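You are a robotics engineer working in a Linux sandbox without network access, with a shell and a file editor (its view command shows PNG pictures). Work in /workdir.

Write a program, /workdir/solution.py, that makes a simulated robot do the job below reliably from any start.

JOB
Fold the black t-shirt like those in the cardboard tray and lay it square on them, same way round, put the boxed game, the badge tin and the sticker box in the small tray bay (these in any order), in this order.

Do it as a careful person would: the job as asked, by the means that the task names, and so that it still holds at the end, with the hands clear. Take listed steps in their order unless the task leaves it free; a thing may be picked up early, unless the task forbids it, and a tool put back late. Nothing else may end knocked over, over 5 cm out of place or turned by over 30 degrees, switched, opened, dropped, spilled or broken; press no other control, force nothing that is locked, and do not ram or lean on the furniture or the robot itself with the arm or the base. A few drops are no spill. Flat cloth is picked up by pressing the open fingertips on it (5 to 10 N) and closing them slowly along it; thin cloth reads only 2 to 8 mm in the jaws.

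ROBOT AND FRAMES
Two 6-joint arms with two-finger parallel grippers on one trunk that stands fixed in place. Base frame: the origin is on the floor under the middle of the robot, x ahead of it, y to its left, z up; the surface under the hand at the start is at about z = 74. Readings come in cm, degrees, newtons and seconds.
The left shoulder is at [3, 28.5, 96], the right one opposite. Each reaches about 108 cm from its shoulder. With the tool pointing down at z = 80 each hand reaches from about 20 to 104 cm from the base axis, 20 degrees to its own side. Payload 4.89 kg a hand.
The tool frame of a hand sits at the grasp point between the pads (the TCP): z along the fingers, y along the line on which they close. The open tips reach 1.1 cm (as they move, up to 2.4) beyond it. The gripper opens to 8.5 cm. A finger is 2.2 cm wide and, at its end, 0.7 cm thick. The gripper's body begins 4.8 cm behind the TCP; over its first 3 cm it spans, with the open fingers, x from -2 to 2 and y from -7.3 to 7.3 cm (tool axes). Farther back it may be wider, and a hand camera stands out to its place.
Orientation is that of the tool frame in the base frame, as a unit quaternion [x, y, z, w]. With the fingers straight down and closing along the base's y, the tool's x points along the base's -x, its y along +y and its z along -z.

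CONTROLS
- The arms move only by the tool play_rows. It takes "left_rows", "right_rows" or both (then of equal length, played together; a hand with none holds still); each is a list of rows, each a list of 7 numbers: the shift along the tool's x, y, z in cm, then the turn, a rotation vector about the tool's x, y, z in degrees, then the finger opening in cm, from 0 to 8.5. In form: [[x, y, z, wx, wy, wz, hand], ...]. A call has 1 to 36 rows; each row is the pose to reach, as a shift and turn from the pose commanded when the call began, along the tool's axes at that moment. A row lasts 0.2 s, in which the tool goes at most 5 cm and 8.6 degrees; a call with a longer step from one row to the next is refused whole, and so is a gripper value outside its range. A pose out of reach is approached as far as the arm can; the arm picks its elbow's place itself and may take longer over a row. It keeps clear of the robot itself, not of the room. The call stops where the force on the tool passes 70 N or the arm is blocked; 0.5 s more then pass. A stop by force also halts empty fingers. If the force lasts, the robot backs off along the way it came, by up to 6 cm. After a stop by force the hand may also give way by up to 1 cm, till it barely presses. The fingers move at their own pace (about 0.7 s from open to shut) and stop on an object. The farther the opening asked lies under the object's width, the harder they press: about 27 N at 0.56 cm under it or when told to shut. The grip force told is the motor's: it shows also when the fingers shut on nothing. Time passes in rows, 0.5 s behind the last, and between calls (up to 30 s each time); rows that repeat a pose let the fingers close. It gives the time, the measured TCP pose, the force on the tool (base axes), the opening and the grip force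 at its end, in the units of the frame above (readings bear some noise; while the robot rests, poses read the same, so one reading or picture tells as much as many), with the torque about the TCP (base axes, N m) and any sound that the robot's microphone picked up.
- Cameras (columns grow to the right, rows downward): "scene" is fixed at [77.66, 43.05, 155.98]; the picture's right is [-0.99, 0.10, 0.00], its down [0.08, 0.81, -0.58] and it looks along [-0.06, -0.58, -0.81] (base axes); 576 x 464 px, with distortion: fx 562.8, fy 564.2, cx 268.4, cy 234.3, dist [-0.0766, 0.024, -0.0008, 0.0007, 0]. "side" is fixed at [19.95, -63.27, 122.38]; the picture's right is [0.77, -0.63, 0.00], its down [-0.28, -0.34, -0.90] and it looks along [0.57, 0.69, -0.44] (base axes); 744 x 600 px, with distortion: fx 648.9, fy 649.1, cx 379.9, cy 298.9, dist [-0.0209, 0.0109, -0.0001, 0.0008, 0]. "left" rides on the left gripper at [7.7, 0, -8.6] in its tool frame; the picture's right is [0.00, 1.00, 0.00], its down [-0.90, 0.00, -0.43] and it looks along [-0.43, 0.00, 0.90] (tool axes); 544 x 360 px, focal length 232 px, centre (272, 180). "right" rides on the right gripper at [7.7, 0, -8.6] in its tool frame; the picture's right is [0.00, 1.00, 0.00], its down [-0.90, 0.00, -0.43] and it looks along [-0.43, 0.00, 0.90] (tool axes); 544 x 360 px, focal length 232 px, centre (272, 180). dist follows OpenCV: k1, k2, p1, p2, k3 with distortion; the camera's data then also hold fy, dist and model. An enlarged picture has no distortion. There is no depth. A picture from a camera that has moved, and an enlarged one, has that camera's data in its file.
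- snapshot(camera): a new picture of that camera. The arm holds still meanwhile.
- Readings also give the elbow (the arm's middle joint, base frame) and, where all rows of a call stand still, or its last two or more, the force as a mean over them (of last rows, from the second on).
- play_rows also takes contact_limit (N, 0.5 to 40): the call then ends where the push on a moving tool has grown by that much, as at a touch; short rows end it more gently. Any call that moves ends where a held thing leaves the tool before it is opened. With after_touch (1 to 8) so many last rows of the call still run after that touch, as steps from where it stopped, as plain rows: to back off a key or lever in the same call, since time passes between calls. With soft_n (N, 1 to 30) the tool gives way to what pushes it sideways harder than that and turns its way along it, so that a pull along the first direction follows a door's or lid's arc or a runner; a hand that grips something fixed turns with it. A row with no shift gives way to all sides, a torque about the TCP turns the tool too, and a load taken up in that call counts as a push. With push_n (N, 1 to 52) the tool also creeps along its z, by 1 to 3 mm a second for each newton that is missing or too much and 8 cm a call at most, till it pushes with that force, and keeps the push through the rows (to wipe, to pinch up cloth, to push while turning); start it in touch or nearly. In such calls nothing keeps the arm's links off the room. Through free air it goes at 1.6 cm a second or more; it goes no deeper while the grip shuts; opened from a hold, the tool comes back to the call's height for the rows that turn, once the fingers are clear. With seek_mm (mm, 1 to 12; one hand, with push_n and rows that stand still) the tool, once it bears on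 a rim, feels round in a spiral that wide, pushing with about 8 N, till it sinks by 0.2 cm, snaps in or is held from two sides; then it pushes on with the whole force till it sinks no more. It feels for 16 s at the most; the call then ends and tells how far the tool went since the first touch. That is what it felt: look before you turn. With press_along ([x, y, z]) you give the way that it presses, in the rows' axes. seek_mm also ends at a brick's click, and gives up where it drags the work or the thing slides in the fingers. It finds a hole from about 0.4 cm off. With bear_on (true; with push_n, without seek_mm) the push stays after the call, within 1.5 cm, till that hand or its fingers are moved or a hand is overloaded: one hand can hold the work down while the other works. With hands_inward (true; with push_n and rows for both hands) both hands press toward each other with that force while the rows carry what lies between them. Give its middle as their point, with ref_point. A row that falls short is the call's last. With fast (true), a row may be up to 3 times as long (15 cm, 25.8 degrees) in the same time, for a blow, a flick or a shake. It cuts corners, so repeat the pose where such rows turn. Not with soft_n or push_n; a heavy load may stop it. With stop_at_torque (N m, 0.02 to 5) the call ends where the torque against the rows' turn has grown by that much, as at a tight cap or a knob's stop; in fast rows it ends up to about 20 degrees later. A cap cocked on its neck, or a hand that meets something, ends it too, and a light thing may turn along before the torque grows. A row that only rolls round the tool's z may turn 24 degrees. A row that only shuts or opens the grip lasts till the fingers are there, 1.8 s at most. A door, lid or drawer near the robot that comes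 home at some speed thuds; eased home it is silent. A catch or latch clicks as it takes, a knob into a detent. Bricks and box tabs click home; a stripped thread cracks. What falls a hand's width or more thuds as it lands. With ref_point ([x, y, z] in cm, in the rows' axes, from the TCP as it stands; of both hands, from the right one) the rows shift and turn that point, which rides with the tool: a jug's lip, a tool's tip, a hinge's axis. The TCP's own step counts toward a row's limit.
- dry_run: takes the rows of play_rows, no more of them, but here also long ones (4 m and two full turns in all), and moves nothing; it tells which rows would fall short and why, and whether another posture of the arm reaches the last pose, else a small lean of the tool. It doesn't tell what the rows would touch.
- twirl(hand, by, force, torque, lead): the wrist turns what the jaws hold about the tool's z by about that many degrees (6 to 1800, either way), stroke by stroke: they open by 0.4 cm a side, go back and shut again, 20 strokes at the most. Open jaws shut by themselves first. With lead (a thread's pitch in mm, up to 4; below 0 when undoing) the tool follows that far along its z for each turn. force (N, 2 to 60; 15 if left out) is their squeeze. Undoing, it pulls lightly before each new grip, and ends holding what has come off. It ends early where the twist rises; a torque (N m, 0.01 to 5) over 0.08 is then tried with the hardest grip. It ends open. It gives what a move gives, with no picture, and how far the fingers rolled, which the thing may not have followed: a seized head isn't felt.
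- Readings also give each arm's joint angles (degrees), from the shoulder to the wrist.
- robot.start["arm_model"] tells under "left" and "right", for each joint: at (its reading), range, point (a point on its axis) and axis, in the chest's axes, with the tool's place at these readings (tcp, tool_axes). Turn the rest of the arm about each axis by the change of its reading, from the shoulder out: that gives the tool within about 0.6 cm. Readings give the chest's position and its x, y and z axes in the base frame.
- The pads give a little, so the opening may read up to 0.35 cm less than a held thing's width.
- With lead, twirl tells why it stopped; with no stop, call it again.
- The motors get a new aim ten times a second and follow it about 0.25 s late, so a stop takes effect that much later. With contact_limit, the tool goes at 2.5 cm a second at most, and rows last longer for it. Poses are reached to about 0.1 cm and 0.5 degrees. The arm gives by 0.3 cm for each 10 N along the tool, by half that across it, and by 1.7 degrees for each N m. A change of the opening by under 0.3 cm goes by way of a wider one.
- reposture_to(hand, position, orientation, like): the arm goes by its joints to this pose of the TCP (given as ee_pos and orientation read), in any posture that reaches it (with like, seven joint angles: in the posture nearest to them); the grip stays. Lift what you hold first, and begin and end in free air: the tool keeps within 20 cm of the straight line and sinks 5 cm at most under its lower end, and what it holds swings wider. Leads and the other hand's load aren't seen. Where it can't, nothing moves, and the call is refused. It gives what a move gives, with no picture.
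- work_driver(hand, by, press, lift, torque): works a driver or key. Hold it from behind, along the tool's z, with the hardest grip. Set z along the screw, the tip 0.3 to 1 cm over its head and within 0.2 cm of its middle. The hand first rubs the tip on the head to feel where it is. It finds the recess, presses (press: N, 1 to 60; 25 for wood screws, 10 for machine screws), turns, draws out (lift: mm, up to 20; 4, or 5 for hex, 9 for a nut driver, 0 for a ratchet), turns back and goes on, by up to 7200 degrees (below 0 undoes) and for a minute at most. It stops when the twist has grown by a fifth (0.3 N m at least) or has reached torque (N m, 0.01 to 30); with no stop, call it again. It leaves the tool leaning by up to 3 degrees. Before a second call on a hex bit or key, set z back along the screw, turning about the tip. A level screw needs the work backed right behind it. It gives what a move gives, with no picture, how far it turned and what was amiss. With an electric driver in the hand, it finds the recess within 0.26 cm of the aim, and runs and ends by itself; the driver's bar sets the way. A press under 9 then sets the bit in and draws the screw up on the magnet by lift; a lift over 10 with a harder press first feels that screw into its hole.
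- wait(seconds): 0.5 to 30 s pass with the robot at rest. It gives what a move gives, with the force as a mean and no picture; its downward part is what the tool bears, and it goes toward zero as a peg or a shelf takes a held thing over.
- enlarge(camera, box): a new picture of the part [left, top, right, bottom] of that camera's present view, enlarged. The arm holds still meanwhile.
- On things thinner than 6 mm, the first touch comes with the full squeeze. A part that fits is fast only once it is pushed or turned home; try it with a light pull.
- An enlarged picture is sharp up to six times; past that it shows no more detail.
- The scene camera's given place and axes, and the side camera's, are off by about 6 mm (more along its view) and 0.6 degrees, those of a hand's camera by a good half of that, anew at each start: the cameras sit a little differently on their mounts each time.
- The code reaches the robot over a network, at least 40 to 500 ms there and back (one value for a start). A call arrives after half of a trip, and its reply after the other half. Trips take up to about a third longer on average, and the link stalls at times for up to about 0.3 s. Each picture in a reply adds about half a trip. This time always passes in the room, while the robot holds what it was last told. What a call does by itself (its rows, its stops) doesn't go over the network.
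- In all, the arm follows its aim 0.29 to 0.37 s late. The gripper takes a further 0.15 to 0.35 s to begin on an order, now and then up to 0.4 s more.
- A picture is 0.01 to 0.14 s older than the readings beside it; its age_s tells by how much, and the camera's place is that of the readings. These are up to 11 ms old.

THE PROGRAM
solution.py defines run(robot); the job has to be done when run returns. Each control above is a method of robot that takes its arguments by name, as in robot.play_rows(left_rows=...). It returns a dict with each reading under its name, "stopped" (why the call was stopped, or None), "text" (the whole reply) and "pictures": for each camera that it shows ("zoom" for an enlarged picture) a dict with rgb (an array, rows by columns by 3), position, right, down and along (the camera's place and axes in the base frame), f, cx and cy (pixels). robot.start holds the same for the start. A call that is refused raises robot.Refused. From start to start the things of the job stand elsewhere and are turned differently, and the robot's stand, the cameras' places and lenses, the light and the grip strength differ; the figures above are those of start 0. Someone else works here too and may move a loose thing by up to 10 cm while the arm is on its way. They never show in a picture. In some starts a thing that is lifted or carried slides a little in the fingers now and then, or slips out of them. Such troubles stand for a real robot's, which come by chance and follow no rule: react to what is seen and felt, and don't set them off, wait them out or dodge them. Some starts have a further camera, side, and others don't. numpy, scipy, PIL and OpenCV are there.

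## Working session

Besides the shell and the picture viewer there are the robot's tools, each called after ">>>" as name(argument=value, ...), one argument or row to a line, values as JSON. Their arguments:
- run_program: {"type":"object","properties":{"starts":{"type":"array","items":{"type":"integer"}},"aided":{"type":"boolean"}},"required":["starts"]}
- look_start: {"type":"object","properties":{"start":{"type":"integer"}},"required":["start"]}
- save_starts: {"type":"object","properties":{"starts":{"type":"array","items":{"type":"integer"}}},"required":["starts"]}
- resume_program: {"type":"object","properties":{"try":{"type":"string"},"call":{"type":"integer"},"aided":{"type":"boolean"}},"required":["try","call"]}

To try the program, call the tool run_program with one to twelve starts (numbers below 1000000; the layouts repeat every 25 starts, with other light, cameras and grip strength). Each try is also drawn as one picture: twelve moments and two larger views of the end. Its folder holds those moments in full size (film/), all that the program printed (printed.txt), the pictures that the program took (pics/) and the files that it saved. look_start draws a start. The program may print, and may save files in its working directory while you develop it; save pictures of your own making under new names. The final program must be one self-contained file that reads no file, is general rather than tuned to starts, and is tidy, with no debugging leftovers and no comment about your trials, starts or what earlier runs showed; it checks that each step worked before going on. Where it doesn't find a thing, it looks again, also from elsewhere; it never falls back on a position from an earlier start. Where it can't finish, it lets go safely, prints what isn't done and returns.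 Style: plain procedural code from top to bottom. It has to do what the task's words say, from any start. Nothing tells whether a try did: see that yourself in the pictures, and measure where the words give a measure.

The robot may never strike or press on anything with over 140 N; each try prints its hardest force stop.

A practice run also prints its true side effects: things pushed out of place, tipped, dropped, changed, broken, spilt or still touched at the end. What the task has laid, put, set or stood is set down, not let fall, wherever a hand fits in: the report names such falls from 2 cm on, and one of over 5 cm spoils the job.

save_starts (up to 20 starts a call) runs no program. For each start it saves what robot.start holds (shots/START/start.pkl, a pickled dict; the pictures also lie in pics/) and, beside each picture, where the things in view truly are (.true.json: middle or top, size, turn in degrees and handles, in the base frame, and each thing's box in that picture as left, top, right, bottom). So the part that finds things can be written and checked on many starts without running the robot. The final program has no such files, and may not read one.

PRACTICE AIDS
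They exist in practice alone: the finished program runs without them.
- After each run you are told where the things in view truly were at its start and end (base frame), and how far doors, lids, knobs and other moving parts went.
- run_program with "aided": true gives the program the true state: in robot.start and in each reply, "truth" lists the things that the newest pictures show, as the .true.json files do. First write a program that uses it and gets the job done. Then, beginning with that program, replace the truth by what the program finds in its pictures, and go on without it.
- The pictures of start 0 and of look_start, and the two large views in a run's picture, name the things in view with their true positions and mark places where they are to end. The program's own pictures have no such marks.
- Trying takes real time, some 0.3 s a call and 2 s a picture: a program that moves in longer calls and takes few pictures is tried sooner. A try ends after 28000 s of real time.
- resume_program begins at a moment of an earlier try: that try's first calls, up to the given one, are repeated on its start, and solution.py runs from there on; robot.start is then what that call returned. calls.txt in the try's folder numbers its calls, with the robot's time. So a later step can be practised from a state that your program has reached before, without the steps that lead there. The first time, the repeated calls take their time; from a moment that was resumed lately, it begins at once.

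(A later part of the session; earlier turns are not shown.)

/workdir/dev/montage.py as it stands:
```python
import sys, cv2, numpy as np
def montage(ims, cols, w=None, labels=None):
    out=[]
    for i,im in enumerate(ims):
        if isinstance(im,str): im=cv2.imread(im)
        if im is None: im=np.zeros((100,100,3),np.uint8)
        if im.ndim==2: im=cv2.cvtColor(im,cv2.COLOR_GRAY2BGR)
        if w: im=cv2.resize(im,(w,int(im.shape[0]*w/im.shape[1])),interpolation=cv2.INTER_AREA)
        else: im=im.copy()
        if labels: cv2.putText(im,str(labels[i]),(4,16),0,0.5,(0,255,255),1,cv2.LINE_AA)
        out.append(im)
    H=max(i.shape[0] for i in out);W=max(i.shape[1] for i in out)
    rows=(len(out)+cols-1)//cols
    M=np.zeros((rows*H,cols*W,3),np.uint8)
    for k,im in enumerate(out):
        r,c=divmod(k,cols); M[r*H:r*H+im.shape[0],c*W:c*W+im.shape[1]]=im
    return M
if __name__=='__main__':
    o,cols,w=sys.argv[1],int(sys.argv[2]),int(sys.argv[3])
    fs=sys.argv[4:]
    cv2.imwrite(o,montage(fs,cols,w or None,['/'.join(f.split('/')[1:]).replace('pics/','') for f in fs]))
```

>>> run_program(
  starts=[601,604,606,608,609,610,611,614,617,620,622,623],
)

```text
start 601: the program ran to its end; ended at 356 s after 142 calls; force stops 0; side effects: none; picture: runs/026_start601/film.png
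truly, at the start (base frame, cm): black t-shirt middle [43.8, -25.6, 77.2], its own corners (two of the hem, then the upper outer ends) [[35.9, -26.1, 74.1], [43.1, -25.1, 74.1], [48.7, -35.4, 74.1], [38.3, -17.9, 74.1]], the middle of its top edge [52.2, -27.7, 74.5], 20% lying open; boxed game middle [75.9, 14.8, 77.7], turned 145.0 degrees; small tray bay top [60.5, 3.4, 74.4], turned -93.0 degrees; badge tin middle [72.6, -8.8, 75.3], turned 176.0 degrees; sticker box middle [78.6, 7.2, 75.5], turned 27.0 degrees; care caddy middle [57.6, 37.0, 75.5], turned -90.0 degrees; air blower middle [40.0, 29.5, 79.1], turned -90.0 degrees; grey washing tub middle [90.4, -15.7, 78.2], turned -85.0 degrees; contact fluid bottle middle [40.0, 37.0, 77.5], turned -90.0 degrees; swab tube middle [33.0, 29.5, 77.8], turned -90.0 degrees; screen spray bottle middle [40.0, 44.5, 79.0], turned -90.0 degrees; stall tray middle [45.5, 4.3, 75.4], turned -93.0 degrees; care kit leaflet middle [93.9, 27.0, 87.3], turned -90.0 degrees; folded black t-shirt middle [39.2, 4.2, 77.5], turned -92.0 degrees; folded black t-shirt middle [40.2, 4.3, 75.4], turned -95.0 degrees
truly, at the end (base frame, cm): black t-shirt middle [40.0, 4.8, 80.2], its own corners (two of the hem, then the upper outer ends) [[47.6, 12.2, 78.9], [47.0, -3.9, 80.4], [43.9, 4.0, 81.4], [43.2, 5.3, 79.7]], the middle of its top edge [50.9, 5.3, 78.0], 26% lying open; boxed game middle [60.5, 11.3, 78.1], turned 87.0 degrees; small tray bay top [60.5, 3.4, 74.4], turned -93.0 degrees; badge tin middle [60.0, 2.4, 75.7], turned 101.0 degrees; sticker box middle [59.5, -4.6, 75.9], turned 87.0 degrees; stall tray middle [45.5, 4.3, 75.4], turned -93.0 degrees; folded black t-shirt middle [39.2, 4.2, 77.5], turned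 -92.0 degrees; folded black t-shirt middle [40.2, 4.3, 75.4], turned -95.0 degrees

start 604: the program ran to its end; ended at 329 s after 142 calls; force stops 0; side effects: none; picture: runs/026_start604/film.png
truly, at the start (base frame, cm): black t-shirt middle [53.8, -15.6, 77.2], its own corners (two of the hem, then the upper outer ends) [[45.9, -16.1, 74.1], [53.1, -15.1, 74.1], [58.7, -25.4, 74.1], [48.3, -7.9, 74.1]], the middle of its top edge [62.2, -17.7, 74.5], 20% lying open; boxed game middle [87.3, 2.8, 77.7], turned -90.0 degrees; small tray bay top [74.4, 20.6, 74.4], turned -87.0 degrees; badge tin middle [86.3, 29.7, 75.3], turned 148.0 degrees; sticker box middle [77.9, -1.4, 75.5], turned -21.0 degrees; care caddy middle [67.6, 47.0, 75.5], turned -90.0 degrees; contact fluid bottle middle [50.0, 47.0, 77.5], turned -90.0 degrees; air blower middle [50.0, 39.5, 79.1], turned -90.0 degrees; screen spray bottle middle [50.0, 54.5, 79.0], turned -90.0 degrees; swab tube middle [43.0, 39.5, 77.8], turned -90.0 degrees; contact eraser middle [43.0, 47.0, 76.3], turned -90.0 degrees; folded black t-shirt middle [53.1, 19.1, 77.5], turned -86.0 degrees; green nozzle cap middle [39.7, 43.3, 74.9], turned 90.0 degrees; black thumb nut middle [71.3, -57.0, 79.2], turned -90.0 degrees; stall tray middle [59.4, 19.9, 75.4], turned -87.0 degrees; folded black t-shirt middle [54.4, 19.8, 75.4], turned -89.0 degrees
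truly, at the end (base frame, cm): black t-shirt middle [53.3, 19.5, 79.5], its own corners (two of the hem, then the upper outer ends) [[55.9, 30.4, 74.6], [58.3, 8.1, 75.7], [60.8, 19.4, 78.7], [57.2, 22.7, 78.8]], the middle of its top edge [65.5, 21.6, 76.9], 35% lying open; boxed game middle [74.1, 12.7, 78.1], turned -176.0 degrees; small tray bay top [74.4, 20.6, 74.4], turned -87.0 degrees; badge tin middle [73.7, 17.6, 75.7], turned 59.0 degrees; sticker box middle [73.2, 27.9, 75.9], turned -177.0 degrees; stall tray middle [59.4, 19.9, 75.4], turned -87.0 degrees; folded black t-shirt middle [53.1, 19.1, 77.5], turned -86.0 degrees; care kit leaflet middle [103.9, 37.0, 87.3], turned -90.0 degrees; folded black t-shirt middle [54.3, 19.8, 75.4], turned -89.0 degrees

start 606: the program ran to its end; ended at 634 s after 278 calls; force stops 0; side effects: none; picture: runs/026_start606/film.png
truly, at the start (base frame, cm): black t-shirt middle [43.8, -25.6, 77.2], its own corners (two of the hem, then the upper outer ends) [[35.9, -26.1, 74.1], [43.1, -25.1, 74.1], [48.7, -35.4, 74.1], [38.3, -17.9, 74.1]], the middle of its top edge [52.2, -27.7, 74.5], 20% lying open; boxed game middle [71.5, 14.4, 77.7], turned -86.0 degrees; small tray bay top [60.7, 5.6, 74.4], turned -97.0 degrees; badge tin middle [78.1, 13.2, 75.3], turned -74.0 degrees; sticker box middle [74.7, 4.3, 75.5], turned -170.0 degrees; care caddy middle [57.6, 37.0, 75.5], turned -90.0 degrees; air blower middle [40.0, 29.5, 79.1], turned -90.0 degrees; contact fluid bottle middle [40.0, 37.0, 77.5], turned -90.0 degrees; grey washing tub middle [86.6, -16.0, 78.2], turned -99.0 degrees; stall tray middle [45.9, 7.4, 75.4], turned -97.0 degrees; screen spray bottle middle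 [40.0, 44.5, 79.0], turned -90.0 degrees; folded black t-shirt middle [39.5, 7.7, 77.5], turned -96.0 degrees; swab tube middle [33.0, 29.5, 77.8], turned -90.0 degrees; folded black t-shirt middle [40.5, 7.4, 75.4], turned -98.0 degrees; contact eraser middle [33.0, 37.0, 76.3], turned -90.0 degrees
truly, at the end (base frame, cm): black t-shirt middle [39.2, 8.2, 80.3], its own corners (two of the hem, then the upper outer ends) [[48.4, 15.9, 78.7], [44.3, -0.4, 78.8], [44.8, 12.3, 81.4], [43.9, 3.6, 81.1]], the middle of its top edge [50.0, 7.3, 78.7], 27% lying open; boxed game middle [61.1, 12.8, 78.1], turned -9.0 degrees; small tray bay top [60.7, 5.6, 74.4], turned -97.0 degrees; badge tin middle [60.1, 6.1, 75.7], turned -171.0 degrees; sticker box middle [59.2, -2.8, 75.9], turned -97.0 degrees; stall tray middle [45.9, 7.4, 75.4], turned -97.0 degrees; folded black t-shirt middle [39.5, 7.7, 77.5], turned -96.0 degrees; folded black t-shirt middle [40.5, 7.4, 75.4], turned -98.0 degrees
Beginning the t-shirt again: a side would not stay folded

start 608: the program ran to its end; ended at 339 s after 143 calls; force stops 0; side effects: none; picture: runs/026_start608/film.png
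truly, at the start (base frame, cm): black t-shirt middle [43.8, -25.5, 77.2], its own corners (two of the hem, then the upper outer ends) [[35.9, -26.0, 74.1], [43.1, -25.1, 74.1], [48.8, -35.4, 74.1], [38.3, -17.9, 74.1]], the middle of its top edge [52.2, -27.7, 74.5], 20% lying open; boxed game middle [75.5, 3.7, 77.7], turned -136.0 degrees; small tray bay top [58.4, 5.6, 74.4], turned -91.0 degrees; badge tin middle [77.6, 24.2, 75.3], turned 77.0 degrees; sticker box middle [69.2, 19.5, 75.5], turned 72.0 degrees; air blower middle [40.0, 29.5, 79.1], turned -90.0 degrees; contact fluid bottle middle [40.0, 37.0, 77.5], turned -90.0 degrees; swab tube middle [33.0, 29.5, 77.8], turned -90.0 degrees; screen spray bottle middle [40.0, 44.5, 79.0], turned -90.0 degrees; care caddy middle [57.6, 37.0, 75.5], turned -90.0 degrees; grey washing tub middle [84.6, -23.1, 78.2], turned -119.0 degrees; contact eraser middle [33.0, 37.0, 76.3], turned -90.0 degrees; key brush middle [33.0, 44.5, 77.8], turned -90.0 degrees; green nozzle cap middle [29.7, 33.3, 74.9], turned 90.0 degrees; blue cap middle [26.5, 29.5, 75.4], turned 90.0 degrees; folded black t-shirt middle [37.0, 5.4, 77.5], turned -89.0 degrees
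truly, at the end (base frame, cm): black t-shirt middle [35.5, 6.0, 80.1], its own corners (two of the hem, then the upper outer ends) [[43.8, 12.2, 79.2], [44.5, 0.0, 78.8], [36.6, 8.6, 80.6], [39.8, 6.5, 79.1]], the middle of its top edge [45.3, 3.2, 79.1], 25% lying open; boxed game middle [58.2, 13.7, 78.1], turned -91.0 degrees; small tray bay top [58.4, 5.6, 74.4], turned -91.0 degrees; badge tin middle [58.0, 4.7, 75.7], turned -34.0 degrees; sticker box middle [58.0, -2.2, 75.9], turned 89.0 degrees; stall tray middle [43.4, 5.8, 75.4], turned -91.0 degrees; folded black t-shirt middle [37.0, 5.4, 77.5], turned -89.0 degrees; folded black t-shirt middle [38.0, 5.8, 75.4], turned -92.0 degrees

start 609: the program ran to its end; ended at 287 s after 132 calls; force stops 0; side effects: none; picture: runs/026_start609/film.png
truly, at the start (base frame, cm): black t-shirt middle [43.2, -27.4, 77.2], its own corners (two of the hem, then the upper outer ends) [[51.1, -26.9, 74.1], [43.9, -27.9, 74.1], [38.3, -17.6, 74.1], [48.7, -35.1, 74.1]], the middle of its top edge [34.8, -25.3, 74.5], 20% lying open; boxed game middle [70.1, 15.9, 77.7], turned -45.0 degrees; small tray bay top [58.7, 11.5, 74.4], turned -88.0 degrees; badge tin middle [78.6, 7.3, 75.3], turned 134.0 degrees; sticker box middle [74.0, -1.2, 75.5], turned -130.0 degrees; care caddy middle [57.6, 37.0, 75.5], turned -90.0 degrees; air blower middle [40.0, 29.5, 79.1], turned -90.0 degrees; contact fluid bottle middle [40.0, 37.0, 77.5], turned -90.0 degrees; care kit leaflet middle [93.9, 27.0, 87.3], turned -90.0 degrees; screen spray bottle middle [40.0, 44.5, 79.0], turned -90.0 degrees; swab tube middle [33.0, 29.5, 77.8], turned -90.0 degrees; folded black t-shirt middle [37.4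, 10.2, 77.5], turned -86.0 degrees; stall tray middle [43.7, 10.9, 75.4], turned -88.0 degrees; contact eraser middle [33.0, 37.0, 76.3], turned -90.0 degrees
truly, at the end (base frame, cm): black t-shirt middle [36.2, 10.0, 80.1], its own corners (two of the hem, then the upper outer ends) [[43.3, 17.4, 79.3], [42.6, 7.5, 80.3], [38.4, 9.3, 80.4], [39.2, 6.4, 81.1]], the middle of its top edge [47.5, 11.7, 78.7], 26% lying open; boxed game middle [58.3, 18.9, 78.1], turned 2.0 degrees; small tray bay top [58.7, 11.5, 74.4], turned -88.0 degrees; badge tin middle [58.8, 9.7, 75.7], turned 47.0 degrees; sticker box middle [59.0, 3.6, 75.9], turned -177.0 degrees; stall tray middle [43.7, 10.9, 75.4], turned -88.0 degrees; folded black t-shirt middle [37.4, 10.2, 77.5], turned -86.0 degrees; folded black t-shirt middle [38.6, 10.8, 75.4], turned -89.0 degrees; air blower middle [40.0, 29.5, 79.1], turned -90.0 degrees; care caddy middle [57.6, 37.0, 75.5], turned -90.0 degrees; care kit leaflet middle [93.9, 27.0, 87.3], turned -90.0 degrees

start 610: the program ran to its end; ended at 318 s after 141 calls; force stops 0; side effects: none; picture: runs/026_start610/film.png
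truly, at the start (base frame, cm): black t-shirt middle [43.2, -37.4, 77.2], its own corners (two of the hem, then the upper outer ends) [[51.1, -36.9, 74.1], [43.9, -37.9, 74.1], [38.3, -27.6, 74.1], [48.7, -45.1, 74.1]], the middle of its top edge [34.8, -35.3, 74.5], 20% lying open; boxed game middle [79.7, -0.9, 77.7], turned -74.0 degrees; small tray bay top [60.9, -0.8, 74.4], turned -85.0 degrees; badge tin middle [73.2, -2.0, 75.3], turned -100.0 degrees; sticker box middle [74.5, 11.6, 75.5], turned -10.0 degrees; care caddy middle [57.6, 27.0, 75.5], turned -90.0 degrees; air blower middle [40.0, 19.5, 79.1], turned -90.0 degrees; contact fluid bottle middle [40.0, 27.0, 77.5], turned -90.0 degrees; stall tray middle [45.9, -2.2, 75.4], turned -85.0 degrees; folded black t-shirt middle [39.7, -3.2, 77.5], turned -83.0 degrees; swab tube middle [33.0, 19.5, 77.8], turned -90.0 degrees; screen spray bottle middle [40.0, 34.5, 79.0], turned -90.0 degrees; folded black t-shirt middle [40.9, -2.3, 75.4], turned -86.0 degrees; care kit leaflet middle [93.9, 17.0, 87.3], turned -90.0 degrees; contact eraser middle [33.0, 27.0, 76.3], turned -90.0 degrees; green nozzle cap middle [29.7, 23.3, 74.9], turned 90.0 degrees
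truly, at the end (base frame, cm): black t-shirt middle [39.5, -3.3, 80.0], its own corners (two of the hem, then the upper outer ends) [[47.5, 2.2, 78.7], [46.9, -10.5, 79.4], [43.4, -5.1, 81.3], [44.3, -8.4, 80.8]], the middle of its top edge [51.0, -1.0, 78.8], 28% lying open; boxed game middle [60.2, 6.1, 78.1], turned 6.0 degrees; small tray bay top [60.9, -0.8, 74.4], turned -85.0 degrees; badge tin middle [61.0, -2.6, 75.7], turned -165.0 degrees; sticker box middle [61.7, -9.2, 75.9], turned -84.0 degrees; stall tray middle [45.9, -2.2, 75.4], turned -85.0 degrees; folded black t-shirt middle [39.7, -3.2, 77.5], turned -83.0 degrees; folded black t-shirt middle [40.9, -2.3, 75.4], turned -86.0 degrees; care kit leaflet middle [93.9, 17.0, 87.3], turned -90.0 degrees

start 611: the program ran to its end; ended at 302 s after 134 calls; force stops 0; side effects: none; picture: runs/026_start611/film.png
truly, at the start (base frame, cm): black t-shirt middle [43.2, -32.4, 77.2], its own corners (two of the hem, then the upper outer ends) [[51.1, -31.9, 74.1], [43.9, -32.9, 74.1], [38.3, -22.6, 74.1], [48.7, -40.1, 74.1]], the middle of its top edge [34.8, -30.3, 74.5], 20% lying open; boxed game middle [76.1, 21.6, 77.7], turned -77.0 degrees; small tray bay top [59.2, 1.7, 74.4], turned -93.0 degrees; badge tin middle [72.0, 9.0, 75.3], turned -85.0 degrees; sticker box middle [70.2, -2.6, 75.5], turned -102.0 degrees; care caddy middle [57.6, 32.0, 75.5], turned -90.0 degrees; care kit leaflet middle [93.9, 22.0, 87.3], turned -90.0 degrees; air blower middle [40.0, 24.5, 79.1], turned -90.0 degrees; contact fluid bottle middle [40.0, 32.0, 77.5], turned -90.0 degrees; screen spray bottle middle [40.0, 39.5, 79.0], turned -90.0 degrees; folded black t-shirt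 middle [37.9, 2.4, 77.5], turned -92.0 degrees; swab tube middle [33.0, 24.5, 77.8], turned -90.0 degrees; stall tray middle [44.2, 2.5, 75.4], turned -93.0 degrees; folded black t-shirt middle [38.9, 2.5, 75.4], turned -95.0 degrees; contact eraser middle [33.0, 32.0, 76.3], turned -90.0 degrees
truly, at the end (base frame, cm): black t-shirt middle [36.6, 3.0, 80.2], its own corners (two of the hem, then the upper outer ends) [[43.3, 8.4, 79.1], [42.9, -0.8, 78.7], [39.9, 1.9, 80.7], [41.1, 0.3, 80.1]], the middle of its top edge [48.5, 2.1, 78.7], 27% lying open; boxed game middle [60.0, 10.0, 78.1], turned -178.0 degrees; small tray bay top [59.2, 1.7, 74.4], turned -93.0 degrees; badge tin middle [59.6, 4.9, 75.7], turned -38.0 degrees; sticker box middle [59.2, -4.6, 75.9], turned 177.0 degrees; stall tray middle [44.2, 2.5, 75.4], turned -93.0 degrees; folded black t-shirt middle [37.9, 2.4, 77.5], turned -92.0 degrees; folded black t-shirt middle [38.9, 2.5, 75.4], turned -95.0 degrees

start 614: the program ran to its end; ended at 318 s after 134 calls; force stops 0; side effects: none; picture: runs/026_start614/film.png
truly, at the start (base frame, cm): black t-shirt middle [43.2, -27.4, 77.2], its own corners (two of the hem, then the upper outer ends) [[51.1, -26.9, 74.1], [43.9, -27.9, 74.1], [38.3, -17.6, 74.1], [48.7, -35.1, 74.1]], the middle of its top edge [34.8, -25.3, 74.5], 20% lying open; boxed game middle [69.4, -10.8, 77.7], turned -36.0 degrees; small tray bay top [59.8, 10.2, 74.4], turned -88.0 degrees; badge tin middle [77.2, 17.0, 75.3], turned -84.0 degrees; sticker box middle [72.8, 6.5, 75.5], turned 120.0 degrees; care caddy middle [57.6, 37.0, 75.5], turned -90.0 degrees; grey washing tub middle [87.5, -21.4, 78.2], turned -96.0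 degrees; care kit leaflet middle [93.9, 27.0, 87.3], turned -90.0 degrees; screen spray bottle middle [40.0, 44.5, 79.0], turned -90.0 degrees; air blower middle [40.0, 29.5, 79.1], turned -90.0 degrees; black thumb nut middle [61.3, -67.0, 79.2], turned -90.0 degrees; burnt video chip middle [81.0, -58.8, 74.5], turned -90.0 degrees; burnt memory chip middle [84.2, -58.8, 74.5], turned -90.0 degrees
truly, at the end (base frame, cm): black t-shirt middle [36.9, 9.2, 80.1], its own corners (two of the hem, then the upper outer ends) [[44.5, 17.0, 79.1], [42.0, 1.4, 79.2], [41.9, 5.4, 80.3], [41.3, 5.6, 79.4]], the middle of its top edge [47.8, 10.0, 78.8], 26% lying open; boxed game middle [60.4, 2.9, 78.1], turned -88.0 degrees; small tray bay top [59.8, 10.2, 74.4], turned -88.0 degrees; badge tin middle [60.3, 11.6, 75.7], turned -171.0 degrees; sticker box middle [59.9, 18.4, 75.9], turned 92.0 degrees; stall tray middle [44.8, 9.6, 75.4], turned -88.0 degrees; folded black t-shirt middle [38.5, 8.9, 77.5], turned -87.0 degrees; care kit leaflet middle [93.9, 27.0, 87.3], turned -90.0 degrees; folded black t-shirt middle [39.7, 9.5, 75.4], turned -89.0 degrees

start 617: the program ran to its end; ended at 331 s after 142 calls; force stops 0; side effects: none; picture: runs/026_start617/film.png
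truly, at the start (base frame, cm): black t-shirt middle [43.8, -30.5, 77.2], its own corners (two of the hem, then the upper outer ends) [[35.9, -31.0, 74.1], [43.1, -30.1, 74.1], [48.8, -40.4, 74.1], [38.3, -22.9, 74.1]], the middle of its top edge [52.2, -32.7, 74.5], 20% lying open; boxed game middle [73.3, -0.9, 77.7], turned -133.0 degrees; small tray bay top [59.0, 3.0, 74.4], turned -88.0 degrees; badge tin middle [70.9, -14.9, 75.3], turned -139.0 degrees; sticker box middle [77.2, 13.2, 75.5], turned -39.0 degrees; care caddy middle [57.6, 32.0, 75.5], turned -90.0 degrees; air blower middle [40.0, 24.5, 79.1], turned -90.0 degrees; care kit leaflet middle [93.9, 22.0, 87.3], turned -90.0 degrees; contact fluid bottle middle [40.0, 32.0, 77.5], turned -90.0 degrees; screen spray bottle middle [40.0, 39.5, 79.0], turned -90.0 degrees; swab tube middle [33.0, 24.5, 77.8], turned -90.0 degrees; stall tray middle [44.0, 2.5, 75.4], turned -88.0 degrees
truly, at the end (base frame, cm): black t-shirt middle [37.2, 1.7, 79.9], its own corners (two of the hem, then the upper outer ends) [[44.7, 8.7, 79.6], [46.5, -2.8, 78.8], [38.1, 2.9, 81.1], [40.0, 3.3, 79.0]], the middle of its top edge [48.6, 3.1, 78.7], 28% lying open; boxed game middle [58.9, -5.1, 78.1], turned -88.0 degrees; small tray bay top [59.0, 3.0, 74.4], turned -88.0 degrees; badge tin middle [58.8, 1.3, 75.7], turned -67.0 degrees; sticker box middle [58.8, 10.5, 75.9], turned -88.0 degrees; stall tray middle [44.0, 2.5, 75.4], turned -88.0 degrees; folded black t-shirt middle [37.7, 1.8, 77.5], turned -87.0 degrees; folded black t-shirt middle [38.9, 2.4, 75.4], turned -89.0 degrees

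start 620: the program ran to its end; ended at 296 s after 130 calls; force stops 0; side effects: none; picture: runs/026_start620/film.png
truly, at the start (base frame, cm): black t-shirt middle [48.8, -20.6, 77.2], its own corners (two of the hem, then the upper outer ends) [[40.9, -21.1, 74.1], [48.1, -20.1, 74.1], [53.7, -30.4, 74.1], [43.3, -12.9, 74.1]], the middle of its top edge [57.2, -22.7, 74.5], 20% lying open; boxed game middle [80.9, 12.2, 77.7], turned 111.0 degrees; small tray bay top [64.6, 12.4, 74.4], turned -92.0 degrees; badge tin middle [78.0, 20.6, 75.3], turned 163.0 degrees; sticker box middle [79.7, -2.7, 75.5], turned -132.0 degrees; air blower middle [45.0, 34.5, 79.1], turned -90.0 degrees; stall tray middle [49.6, 12.9, 75.4], turned -92.0 degrees; folded black t-shirt middle [43.3, 12.7, 77.5], turned -91.0 degrees; care caddy middle [62.6, 42.0, 75.5], turned -90.0 degrees; folded black t-shirt middle [44.3, 12.9, 75.4], turned -93.0 degrees; contact fluid bottle middle [45.0, 42.0, 77.5], turned -90.0 degrees; swab tube middle [38.0, 34.5, 77.8], turned -90.0 degrees; screen spray bottle middle [45.0, 49.5, 79.0], turned -90.0 degrees; contact eraser middle [38.0, 42.0, 76.3], turned -90.0 degrees; green nozzle cap middle [34.7, 38.3, 74.9], turned 90.0 degrees; blue cap middle [31.5, 34.5, 75.4], turned 90.0 degrees
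truly, at the end (base frame, cm): black t-shirt middle [42.0, 13.0, 80.2], its own corners (two of the hem, then the upper outer ends) [[48.8, 23.2, 79.0], [47.9, 6.9, 80.0], [46.9, 17.4, 81.4], [44.8, 11.8, 80.9]], the middle of its top edge [53.0, 14.5, 78.7], 27% lying open; boxed game middle [64.1, 4.6, 78.1], turned -1.0 degrees; small tray bay top [64.6, 12.4, 74.4], turned -92.0 degrees; badge tin middle [64.1, 10.6, 75.7], turned 72.0 degrees; sticker box middle [64.5, 20.3, 75.9], turned 178.0 degrees; stall tray middle [49.6, 12.9, 75.4], turned -92.0 degrees; folded black t-shirt middle [43.3, 12.7, 77.5], turned -91.0 degrees; folded black t-shirt middle [44.3, 12.9, 75.4], turned -93.0 degrees

start 622: the program ran to its end; ended at 328 s after 134 calls; force stops 0; side effects: none; picture: runs/026_start622/film.png
truly, at the start (base frame, cm): black t-shirt middle [48.2, -22.4, 77.2], its own corners (two of the hem, then the upper outer ends) [[56.1, -21.9, 74.1], [48.9, -22.9, 74.1], [43.3, -12.6, 74.1], [53.7, -30.1, 74.1]], the middle of its top edge [39.8, -20.3, 74.5], 20% lying open; boxed game middle [76.9, 9.3, 77.7], turned -119.0 degrees; small tray bay top [65.3, 12.5, 74.4], turned -90.0 degrees; badge tin middle [78.9, 24.9, 75.3], turned -5.0 degrees; sticker box middle [79.0, 0.1, 75.5], turned -38.0 degrees; care caddy middle [62.6, 42.0, 75.5], turned -90.0 degrees; screen spray bottle middle [45.0, 49.5, 79.0], turned -90.0 degrees; contact fluid bottle middle [45.0, 42.0, 77.5], turned -90.0 degrees; air blower middle [45.0, 34.5, 79.1], turned -90.0 degrees; care kit leaflet middle [98.9, 32.0, 87.3], turned -90.0 degrees; key brush middle [38.0, 49.5, 77.8], turned -90.0 degrees; swab tube middle [38.0, 34.5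, 77.8], turned -90.0 degrees; folded black t-shirt middle [44.0, 12.0, 77.5], turned -89.0 degrees; contact eraser middle [38.0, 42.0, 76.3], turned -90.0 degrees; stall tray middle [50.3, 12.5, 75.4], turned -90.0 degrees; folded black t-shirt middle [45.0, 12.4, 75.4], turned -91.0 degrees
truly, at the end (base frame, cm): black t-shirt middle [43.9, 11.7, 80.0], its own corners (two of the hem, then the upper outer ends) [[49.1, 19.1, 79.3], [49.1, 4.7, 79.5], [48.9, 9.5, 79.6], [48.3, 8.6, 79.9]], the middle of its top edge [56.8, 12.0, 77.3], 31% lying open; boxed game middle [65.3, 5.4, 78.1], turned -90.0 degrees; small tray bay top [65.3, 12.5, 74.4], turned -90.0 degrees; badge tin middle [65.1, 14.2, 75.7], turned -95.0 degrees; sticker box middle [65.2, 21.1, 75.9], turned -90.0 degrees; stall tray middle [50.3, 12.5, 75.4], turned -90.0 degrees; folded black t-shirt middle [43.9, 12.0, 77.5], turned -89.0 degrees; folded black t-shirt middle [45.0, 12.4, 75.4], turned -91.0 degrees

start 623: the program ran to its end; ended at 315 s after 140 calls; force stops 0; side effects: none; picture: runs/026_start623/film.png
truly, at the start (base frame, cm): black t-shirt middle [48.2, -37.4, 77.2], its own corners (two of the hem, then the upper outer ends) [[56.1, -36.9, 74.1], [48.9, -37.9, 74.1], [43.3, -27.6, 74.1], [53.7, -45.1, 74.1]], the middle of its top edge [39.8, -35.3, 74.5], 20% lying open; boxed game middle [78.2, 13.1, 77.7], turned -176.0 degrees; small tray bay top [64.7, -1.3, 74.4], turned -88.0 degrees; badge tin middle [76.9, -9.4, 75.3], turned -40.0 degrees; sticker box middle [73.1, -23.5, 75.5], turned 11.0 degrees; air blower middle [45.0, 19.5, 79.1], turned -90.0 degrees; care caddy middle [62.6, 27.0, 75.5], turned -90.0 degrees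; contact fluid bottle middle [45.0, 27.0, 77.5], turned -90.0 degrees; swab tube middle [38.0, 19.5, 77.8], turned -90.0 degrees; screen spray bottle middle [45.0, 34.5, 79.0], turned -90.0 degrees; folded black t-shirt middle [43.4, -2.7, 77.5], turned -86.0 degrees; stall tray middle [49.7, -1.9, 75.4], turned -88.0 degrees; contact eraser middle [38.0, 27.0, 76.3], turned -90.0 degrees; folded black t-shirt middle [44.7, -2.0, 75.4], turned -89.0 degrees; key brush middle [38.0, 34.5, 77.8], turned -90.0 degrees; green nozzle cap middle [34.7, 23.3, 74.9], turned 90.0 degrees
truly, at the end (base frame, cm): black t-shirt middle [42.0, -2.9, 79.9], its own corners (two of the hem, then the upper outer ends) [[48.7, 4.9, 79.8], [47.2, -10.3, 79.6], [47.6, 0.6, 80.5], [48.4, -4.7, 79.5]], the middle of its top edge [54.7, -3.3, 78.7], 31% lying open; boxed game middle [64.7, 6.8, 78.1], turned -180.0 degrees; small tray bay top [64.7, -1.3, 74.4], turned -88.0 degrees; badge tin middle [64.9, 1.1, 75.7], turned -106.0 degrees; sticker box middle [65.4, -8.7, 75.9], turned -177.0 degrees; air blower middle [45.0, 19.5, 79.1], turned -90.0 degrees; contact fluid bottle middle [45.0, 27.0, 77.5], turned -90.0 degrees; screen spray bottle middle [45.0, 34.5, 79.0], turned -90.0 degrees; swab tube middle [38.0, 19.5, 77.8], turned -90.0 degrees; contact eraser middle [38.0, 27.0, 76.3], turned -90.0 degrees; key brush middle [38.0, 34.5, 77.8], turned -90.0 degrees; care caddy middle [62.6, 27.0, 75.5], turned -90.0 degrees; green nozzle cap middle [34.7, 23.3, 74.9], turned 90.0 degrees; blue cap middle [31.5, 19.5, 75.4], turned 90.0 degrees; purple cap middle [31.5, 27.0, 74.8], turned 90.0 degrees; stall tray middle [49.7, -1.9, 75.4], turned -88.0 degrees
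```

View /workdir/runs/026_start604/film.png

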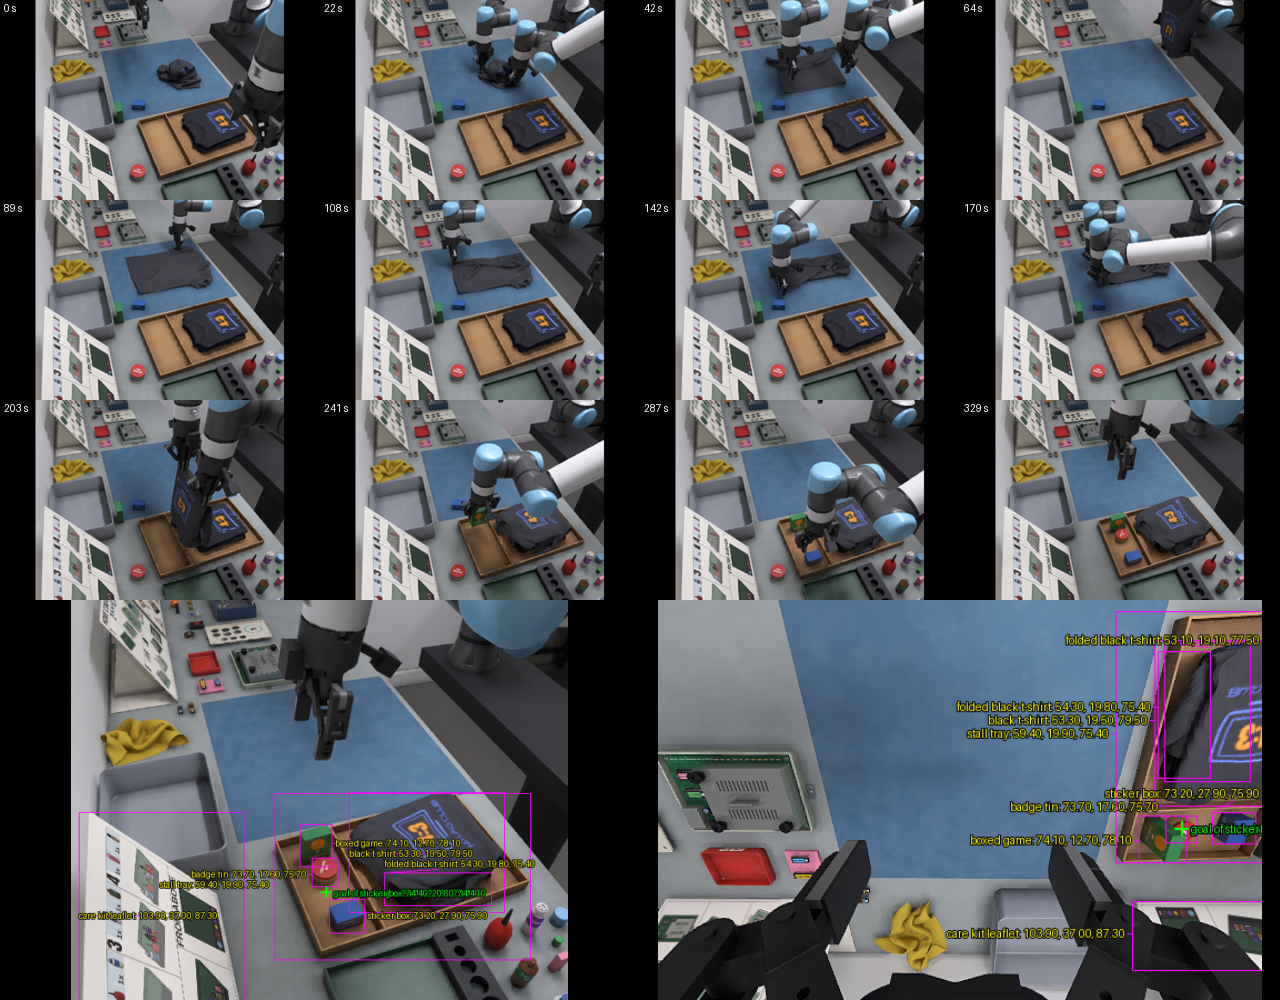

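```bash
cd /workdir && cat dev/show.py && cat dev/ends.sh && ls runs/026_start604 runs/026_start604/pics runs/026_start604/film | head -150; cat runs/026_start604/pics/$(ls runs/026_start604/pics | grep json | tail -1)
```

```text
import sys,glob,pickle,cv2,numpy as np
sys.path.insert(0,'/workdir/dev')
from montage import montage
o,cols,w=sys.argv[1],int(sys.argv[2]),int(sys.argv[3])
lut=(255*(np.arange(256)/255)**0.7).astype(np.uint8)
ims=[];L=[]
for pat in sys.argv[4:]:
    for f in sorted(glob.glob('/workdir/runs/'+pat)):
        if f.endswith('pkl'): im=np.ascontiguousarray(pickle.load(open(f,'rb'))['rgb'][...,::-1])
        else: im=cv2.imread(f)
        ims.append(lut[im]); L.append(f.split('runs/')[1][:-4].replace('start','s'))
cv2.imwrite('/workdir/view/'+o+'.png',montage(ims,cols,w or None,L))
#!/bin/bash
# ends.sh run 'regex' cols w : rectified view of the last look before each log line that matches
cd /workdir; a=()
for d in runs/$1_start*; do for k in $(awk "/^PIC.*look_with/{k=\$2} /$2/{print k}" $d/log.txt | uniq); do a+=("${d#runs/}/d$(printf %02d $k)_*"); done; done
python3 dev/plan.py ${3:-6} ${4:-310} "${a[@]}"
runs/026_start604:
calls.txt
film
film.png
pics
printed.txt
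solution.py

runs/026_start604/film:
00_0s.png
01_22s.png
02_42s.png
03_64s.png
04_89s.png
05_108s.png
06_142s.png
07_170s.png
08_203s.png
09_241s.png
10_287s.png
11_329s.png

runs/026_start604/pics:
000_left.json
000_left.png
000_right.json
000_right.png
000_scene.json
000_scene.png
000_side.json
000_side.png
002_zoom.json
002_zoom.png
004_zoom.json
004_zoom.png
007_zoom.json
007_zoom.png
010_left.json
010_left.png
011_right.json
011_right.png
023_zoom.json
023_zoom.png
026_left.json
026_left.png
027_right.json
027_right.png
039_zoom.json
039_zoom.png
042_right.json
042_right.png
050_zoom.json
050_zoom.png
053_right.json
053_right.png
062_zoom.json
062_zoom.png
064_right.json
064_right.png
072_zoom.json
072_zoom.png
074_right.json
074_right.png
083_zoom.json
083_zoom.png
085_left.json
085_left.png
086_right.json
086_right.png
096_zoom.json
096_zoom.png
098_zoom.json
098_zoom.png
100_zoom.json
100_zoom.png
103_left.json
103_left.png
104_right.json
104_right.png
112_zoom.json
112_zoom.png
115_zoom.json
115_zoom.png
117_zoom.json
117_zoom.png
119_zoom.json
119_zoom.png
121_left.json
121_left.png
134_zoom.json
134_zoom.png
136_zoom.json
136_zoom.png
139_zoom.json
139_zoom.png
141_left.json
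141_left.png
154_zoom.json
154_zoom.png
156_zoom.json
156_zoom.png
158_zoom.json
158_zoom.png
160_left.json
160_left.png
173_zoom.json
173_zoom.png
175_zoom.json
175_zoom.png
{"position": [68.72, 20.37, 118.11], "right": [-0.0013, 1.0, -0.0038], "down": [0.8261, 0.0032, 0.5635], "along": [0.5635, -0.0024, -0.8261], "f": 391.2, "cx": 272.0, "cy": 304.1, "age_s": 0.018}
```

```bash
cd /workdir && python dev/show.py a 3 544 '026_start604/pics/023_zoom.png' '026_start604/pics/039_zoom.png' '026_start604/pics/050_zoom.png' '026_start604/pics/062_zoom.png' '026_start604/pics/072_zoom.png' '026_start604/pics/083_zoom.png' '026_start604/pics/100_zoom.png' '026_start604/pics/098_zoom.png' '026_start604/pics/112_zoom.png'; cat dev/plan.py; cat runs/026_start604/calls.txt | awk '{printf "%s:%s ", $1, $4}'
```

```text
# plan.py cols 'glob'... : rectified, cropped views of the shirt in dumped pictures
import sys,glob,pickle,cv2,numpy as np
sys.path.insert(0,'/workdir/dev')
from montage import montage
for f in ('core','see'): exec(open(f'/workdir/dev/{f}.py').read())
def log(*a): pass
lut=(255*(np.arange(256)/255)**0.6).astype(np.uint8)
cols,w=int(sys.argv[1]),int(sys.argv[2]); ims=[];L=[]
for pat in sys.argv[3:]:
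    for f in sorted(glob.glob('/workdir/runs/'+pat)):
        if not f.endswith('pkl'): continue
        p=pickle.load(open(f,'rb')); state.update(mat=p['mat'],tray=p['tray'])
        hgt=p['position'][2]-74
        if hgt>65:
            s=shirt_in(p); c=(GRID[s].min(0)+GRID[s].max(0))/2; r=max(16,np.ptp(GRID[s],axis=0).max()/2+3); z=0.4
        else: c=placed((-5,0),p['tray']); r=18; z=5.5
        u=np.linspace(r,-r,w); X,Y=np.meshgrid(c[0]+u,c[1]+u,indexing='ij')
        px=project(p,np.dstack([X,Y,np.full(X.shape,74+z)])).astype(np.float32)
        im=lut[cv2.remap(np.ascontiguousarray(p['rgb'][...,::-1]),px,None,cv2.INTER_CUBIC)]
        ims.append(im); L.append(f.split('runs/')[1][:-4].replace('start','s').split('_look')[0])
cv2.imwrite('/workdir/view/out.png',montage(ims,cols,None,L))
1:play_rows 2:enlarge 3:play_rows 4:enlarge 5:play_rows 6:enlarge 7:dry_run 8:play_rows 9:snapshot 10:snapshot 11:play_rows 12:play_rows 13:play_rows 14:play_rows 15:play_rows 16:play_rows 17:play_rows 18:enlarge 19:play_rows 20:snapshot 21:snapshot 22:play_rows 23:play_rows 24:play_rows 25:play_rows 26:play_rows 27:play_rows 28:play_rows 29:enlarge 30:play_rows 31:snapshot 32:play_rows 33:play_rows 34:play_rows 35:play_rows 36:play_rows 37:enlarge 38:play_rows 39:snapshot 40:play_rows 41:play_rows 42:play_rows 43:play_rows 44:play_rows 45:play_rows 46:enlarge 47:play_rows 48:snapshot 49:play_rows 50:play_rows 51:play_rows 52:play_rows 53:play_rows 54:enlarge 55:play_rows 56:snapshot 57:play_rows 58:play_rows 59:play_rows 60:play_rows 61:play_rows 62:play_rows 63:enlarge 64:play_rows 65:snapshot 66:snapshot 67:play_rows 68:play_rows 69:play_rows 70:play_rows 71:play_rows 72:play_rows 73:enlarge 74:play_rows 75:enlarge 76:play_rows 77:enlarge 78:play_rows 79:snapshot 80:snapshot 81:play_rows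 82:play_rows 83:play_rows 84:play_rows 85:play_rows 86:play_rows 87:enlarge 88:play_rows 89:enlarge 90:play_rows 91:enlarge 92:play_rows 93:enlarge 94:play_rows 95:snapshot 96:play_rows 97:wait 98:play_rows 99:play_rows 100:play_rows 101:wait 102:play_rows 103:play_rows 104:play_rows 105:play_rows 106:enlarge 107:play_rows 108:enlarge 109:play_rows 110:enlarge 111:play_rows 112:snapshot 113:play_rows 114:wait 115:play_rows 116:play_rows 117:play_rows 118:wait 119:play_rows 120:play_rows 121:play_rows 122:play_rows 123:enlarge 124:play_rows 125:enlarge 126:play_rows 127:enlarge 128:play_rows 129:snapshot 130:play_rows 131:wait 132:play_rows 133:play_rows 134:play_rows 135:wait 136:play_rows 137:play_rows 138:play_rows 139:play_rows 140:enlarge 141:play_rows 142:enlarge 
```

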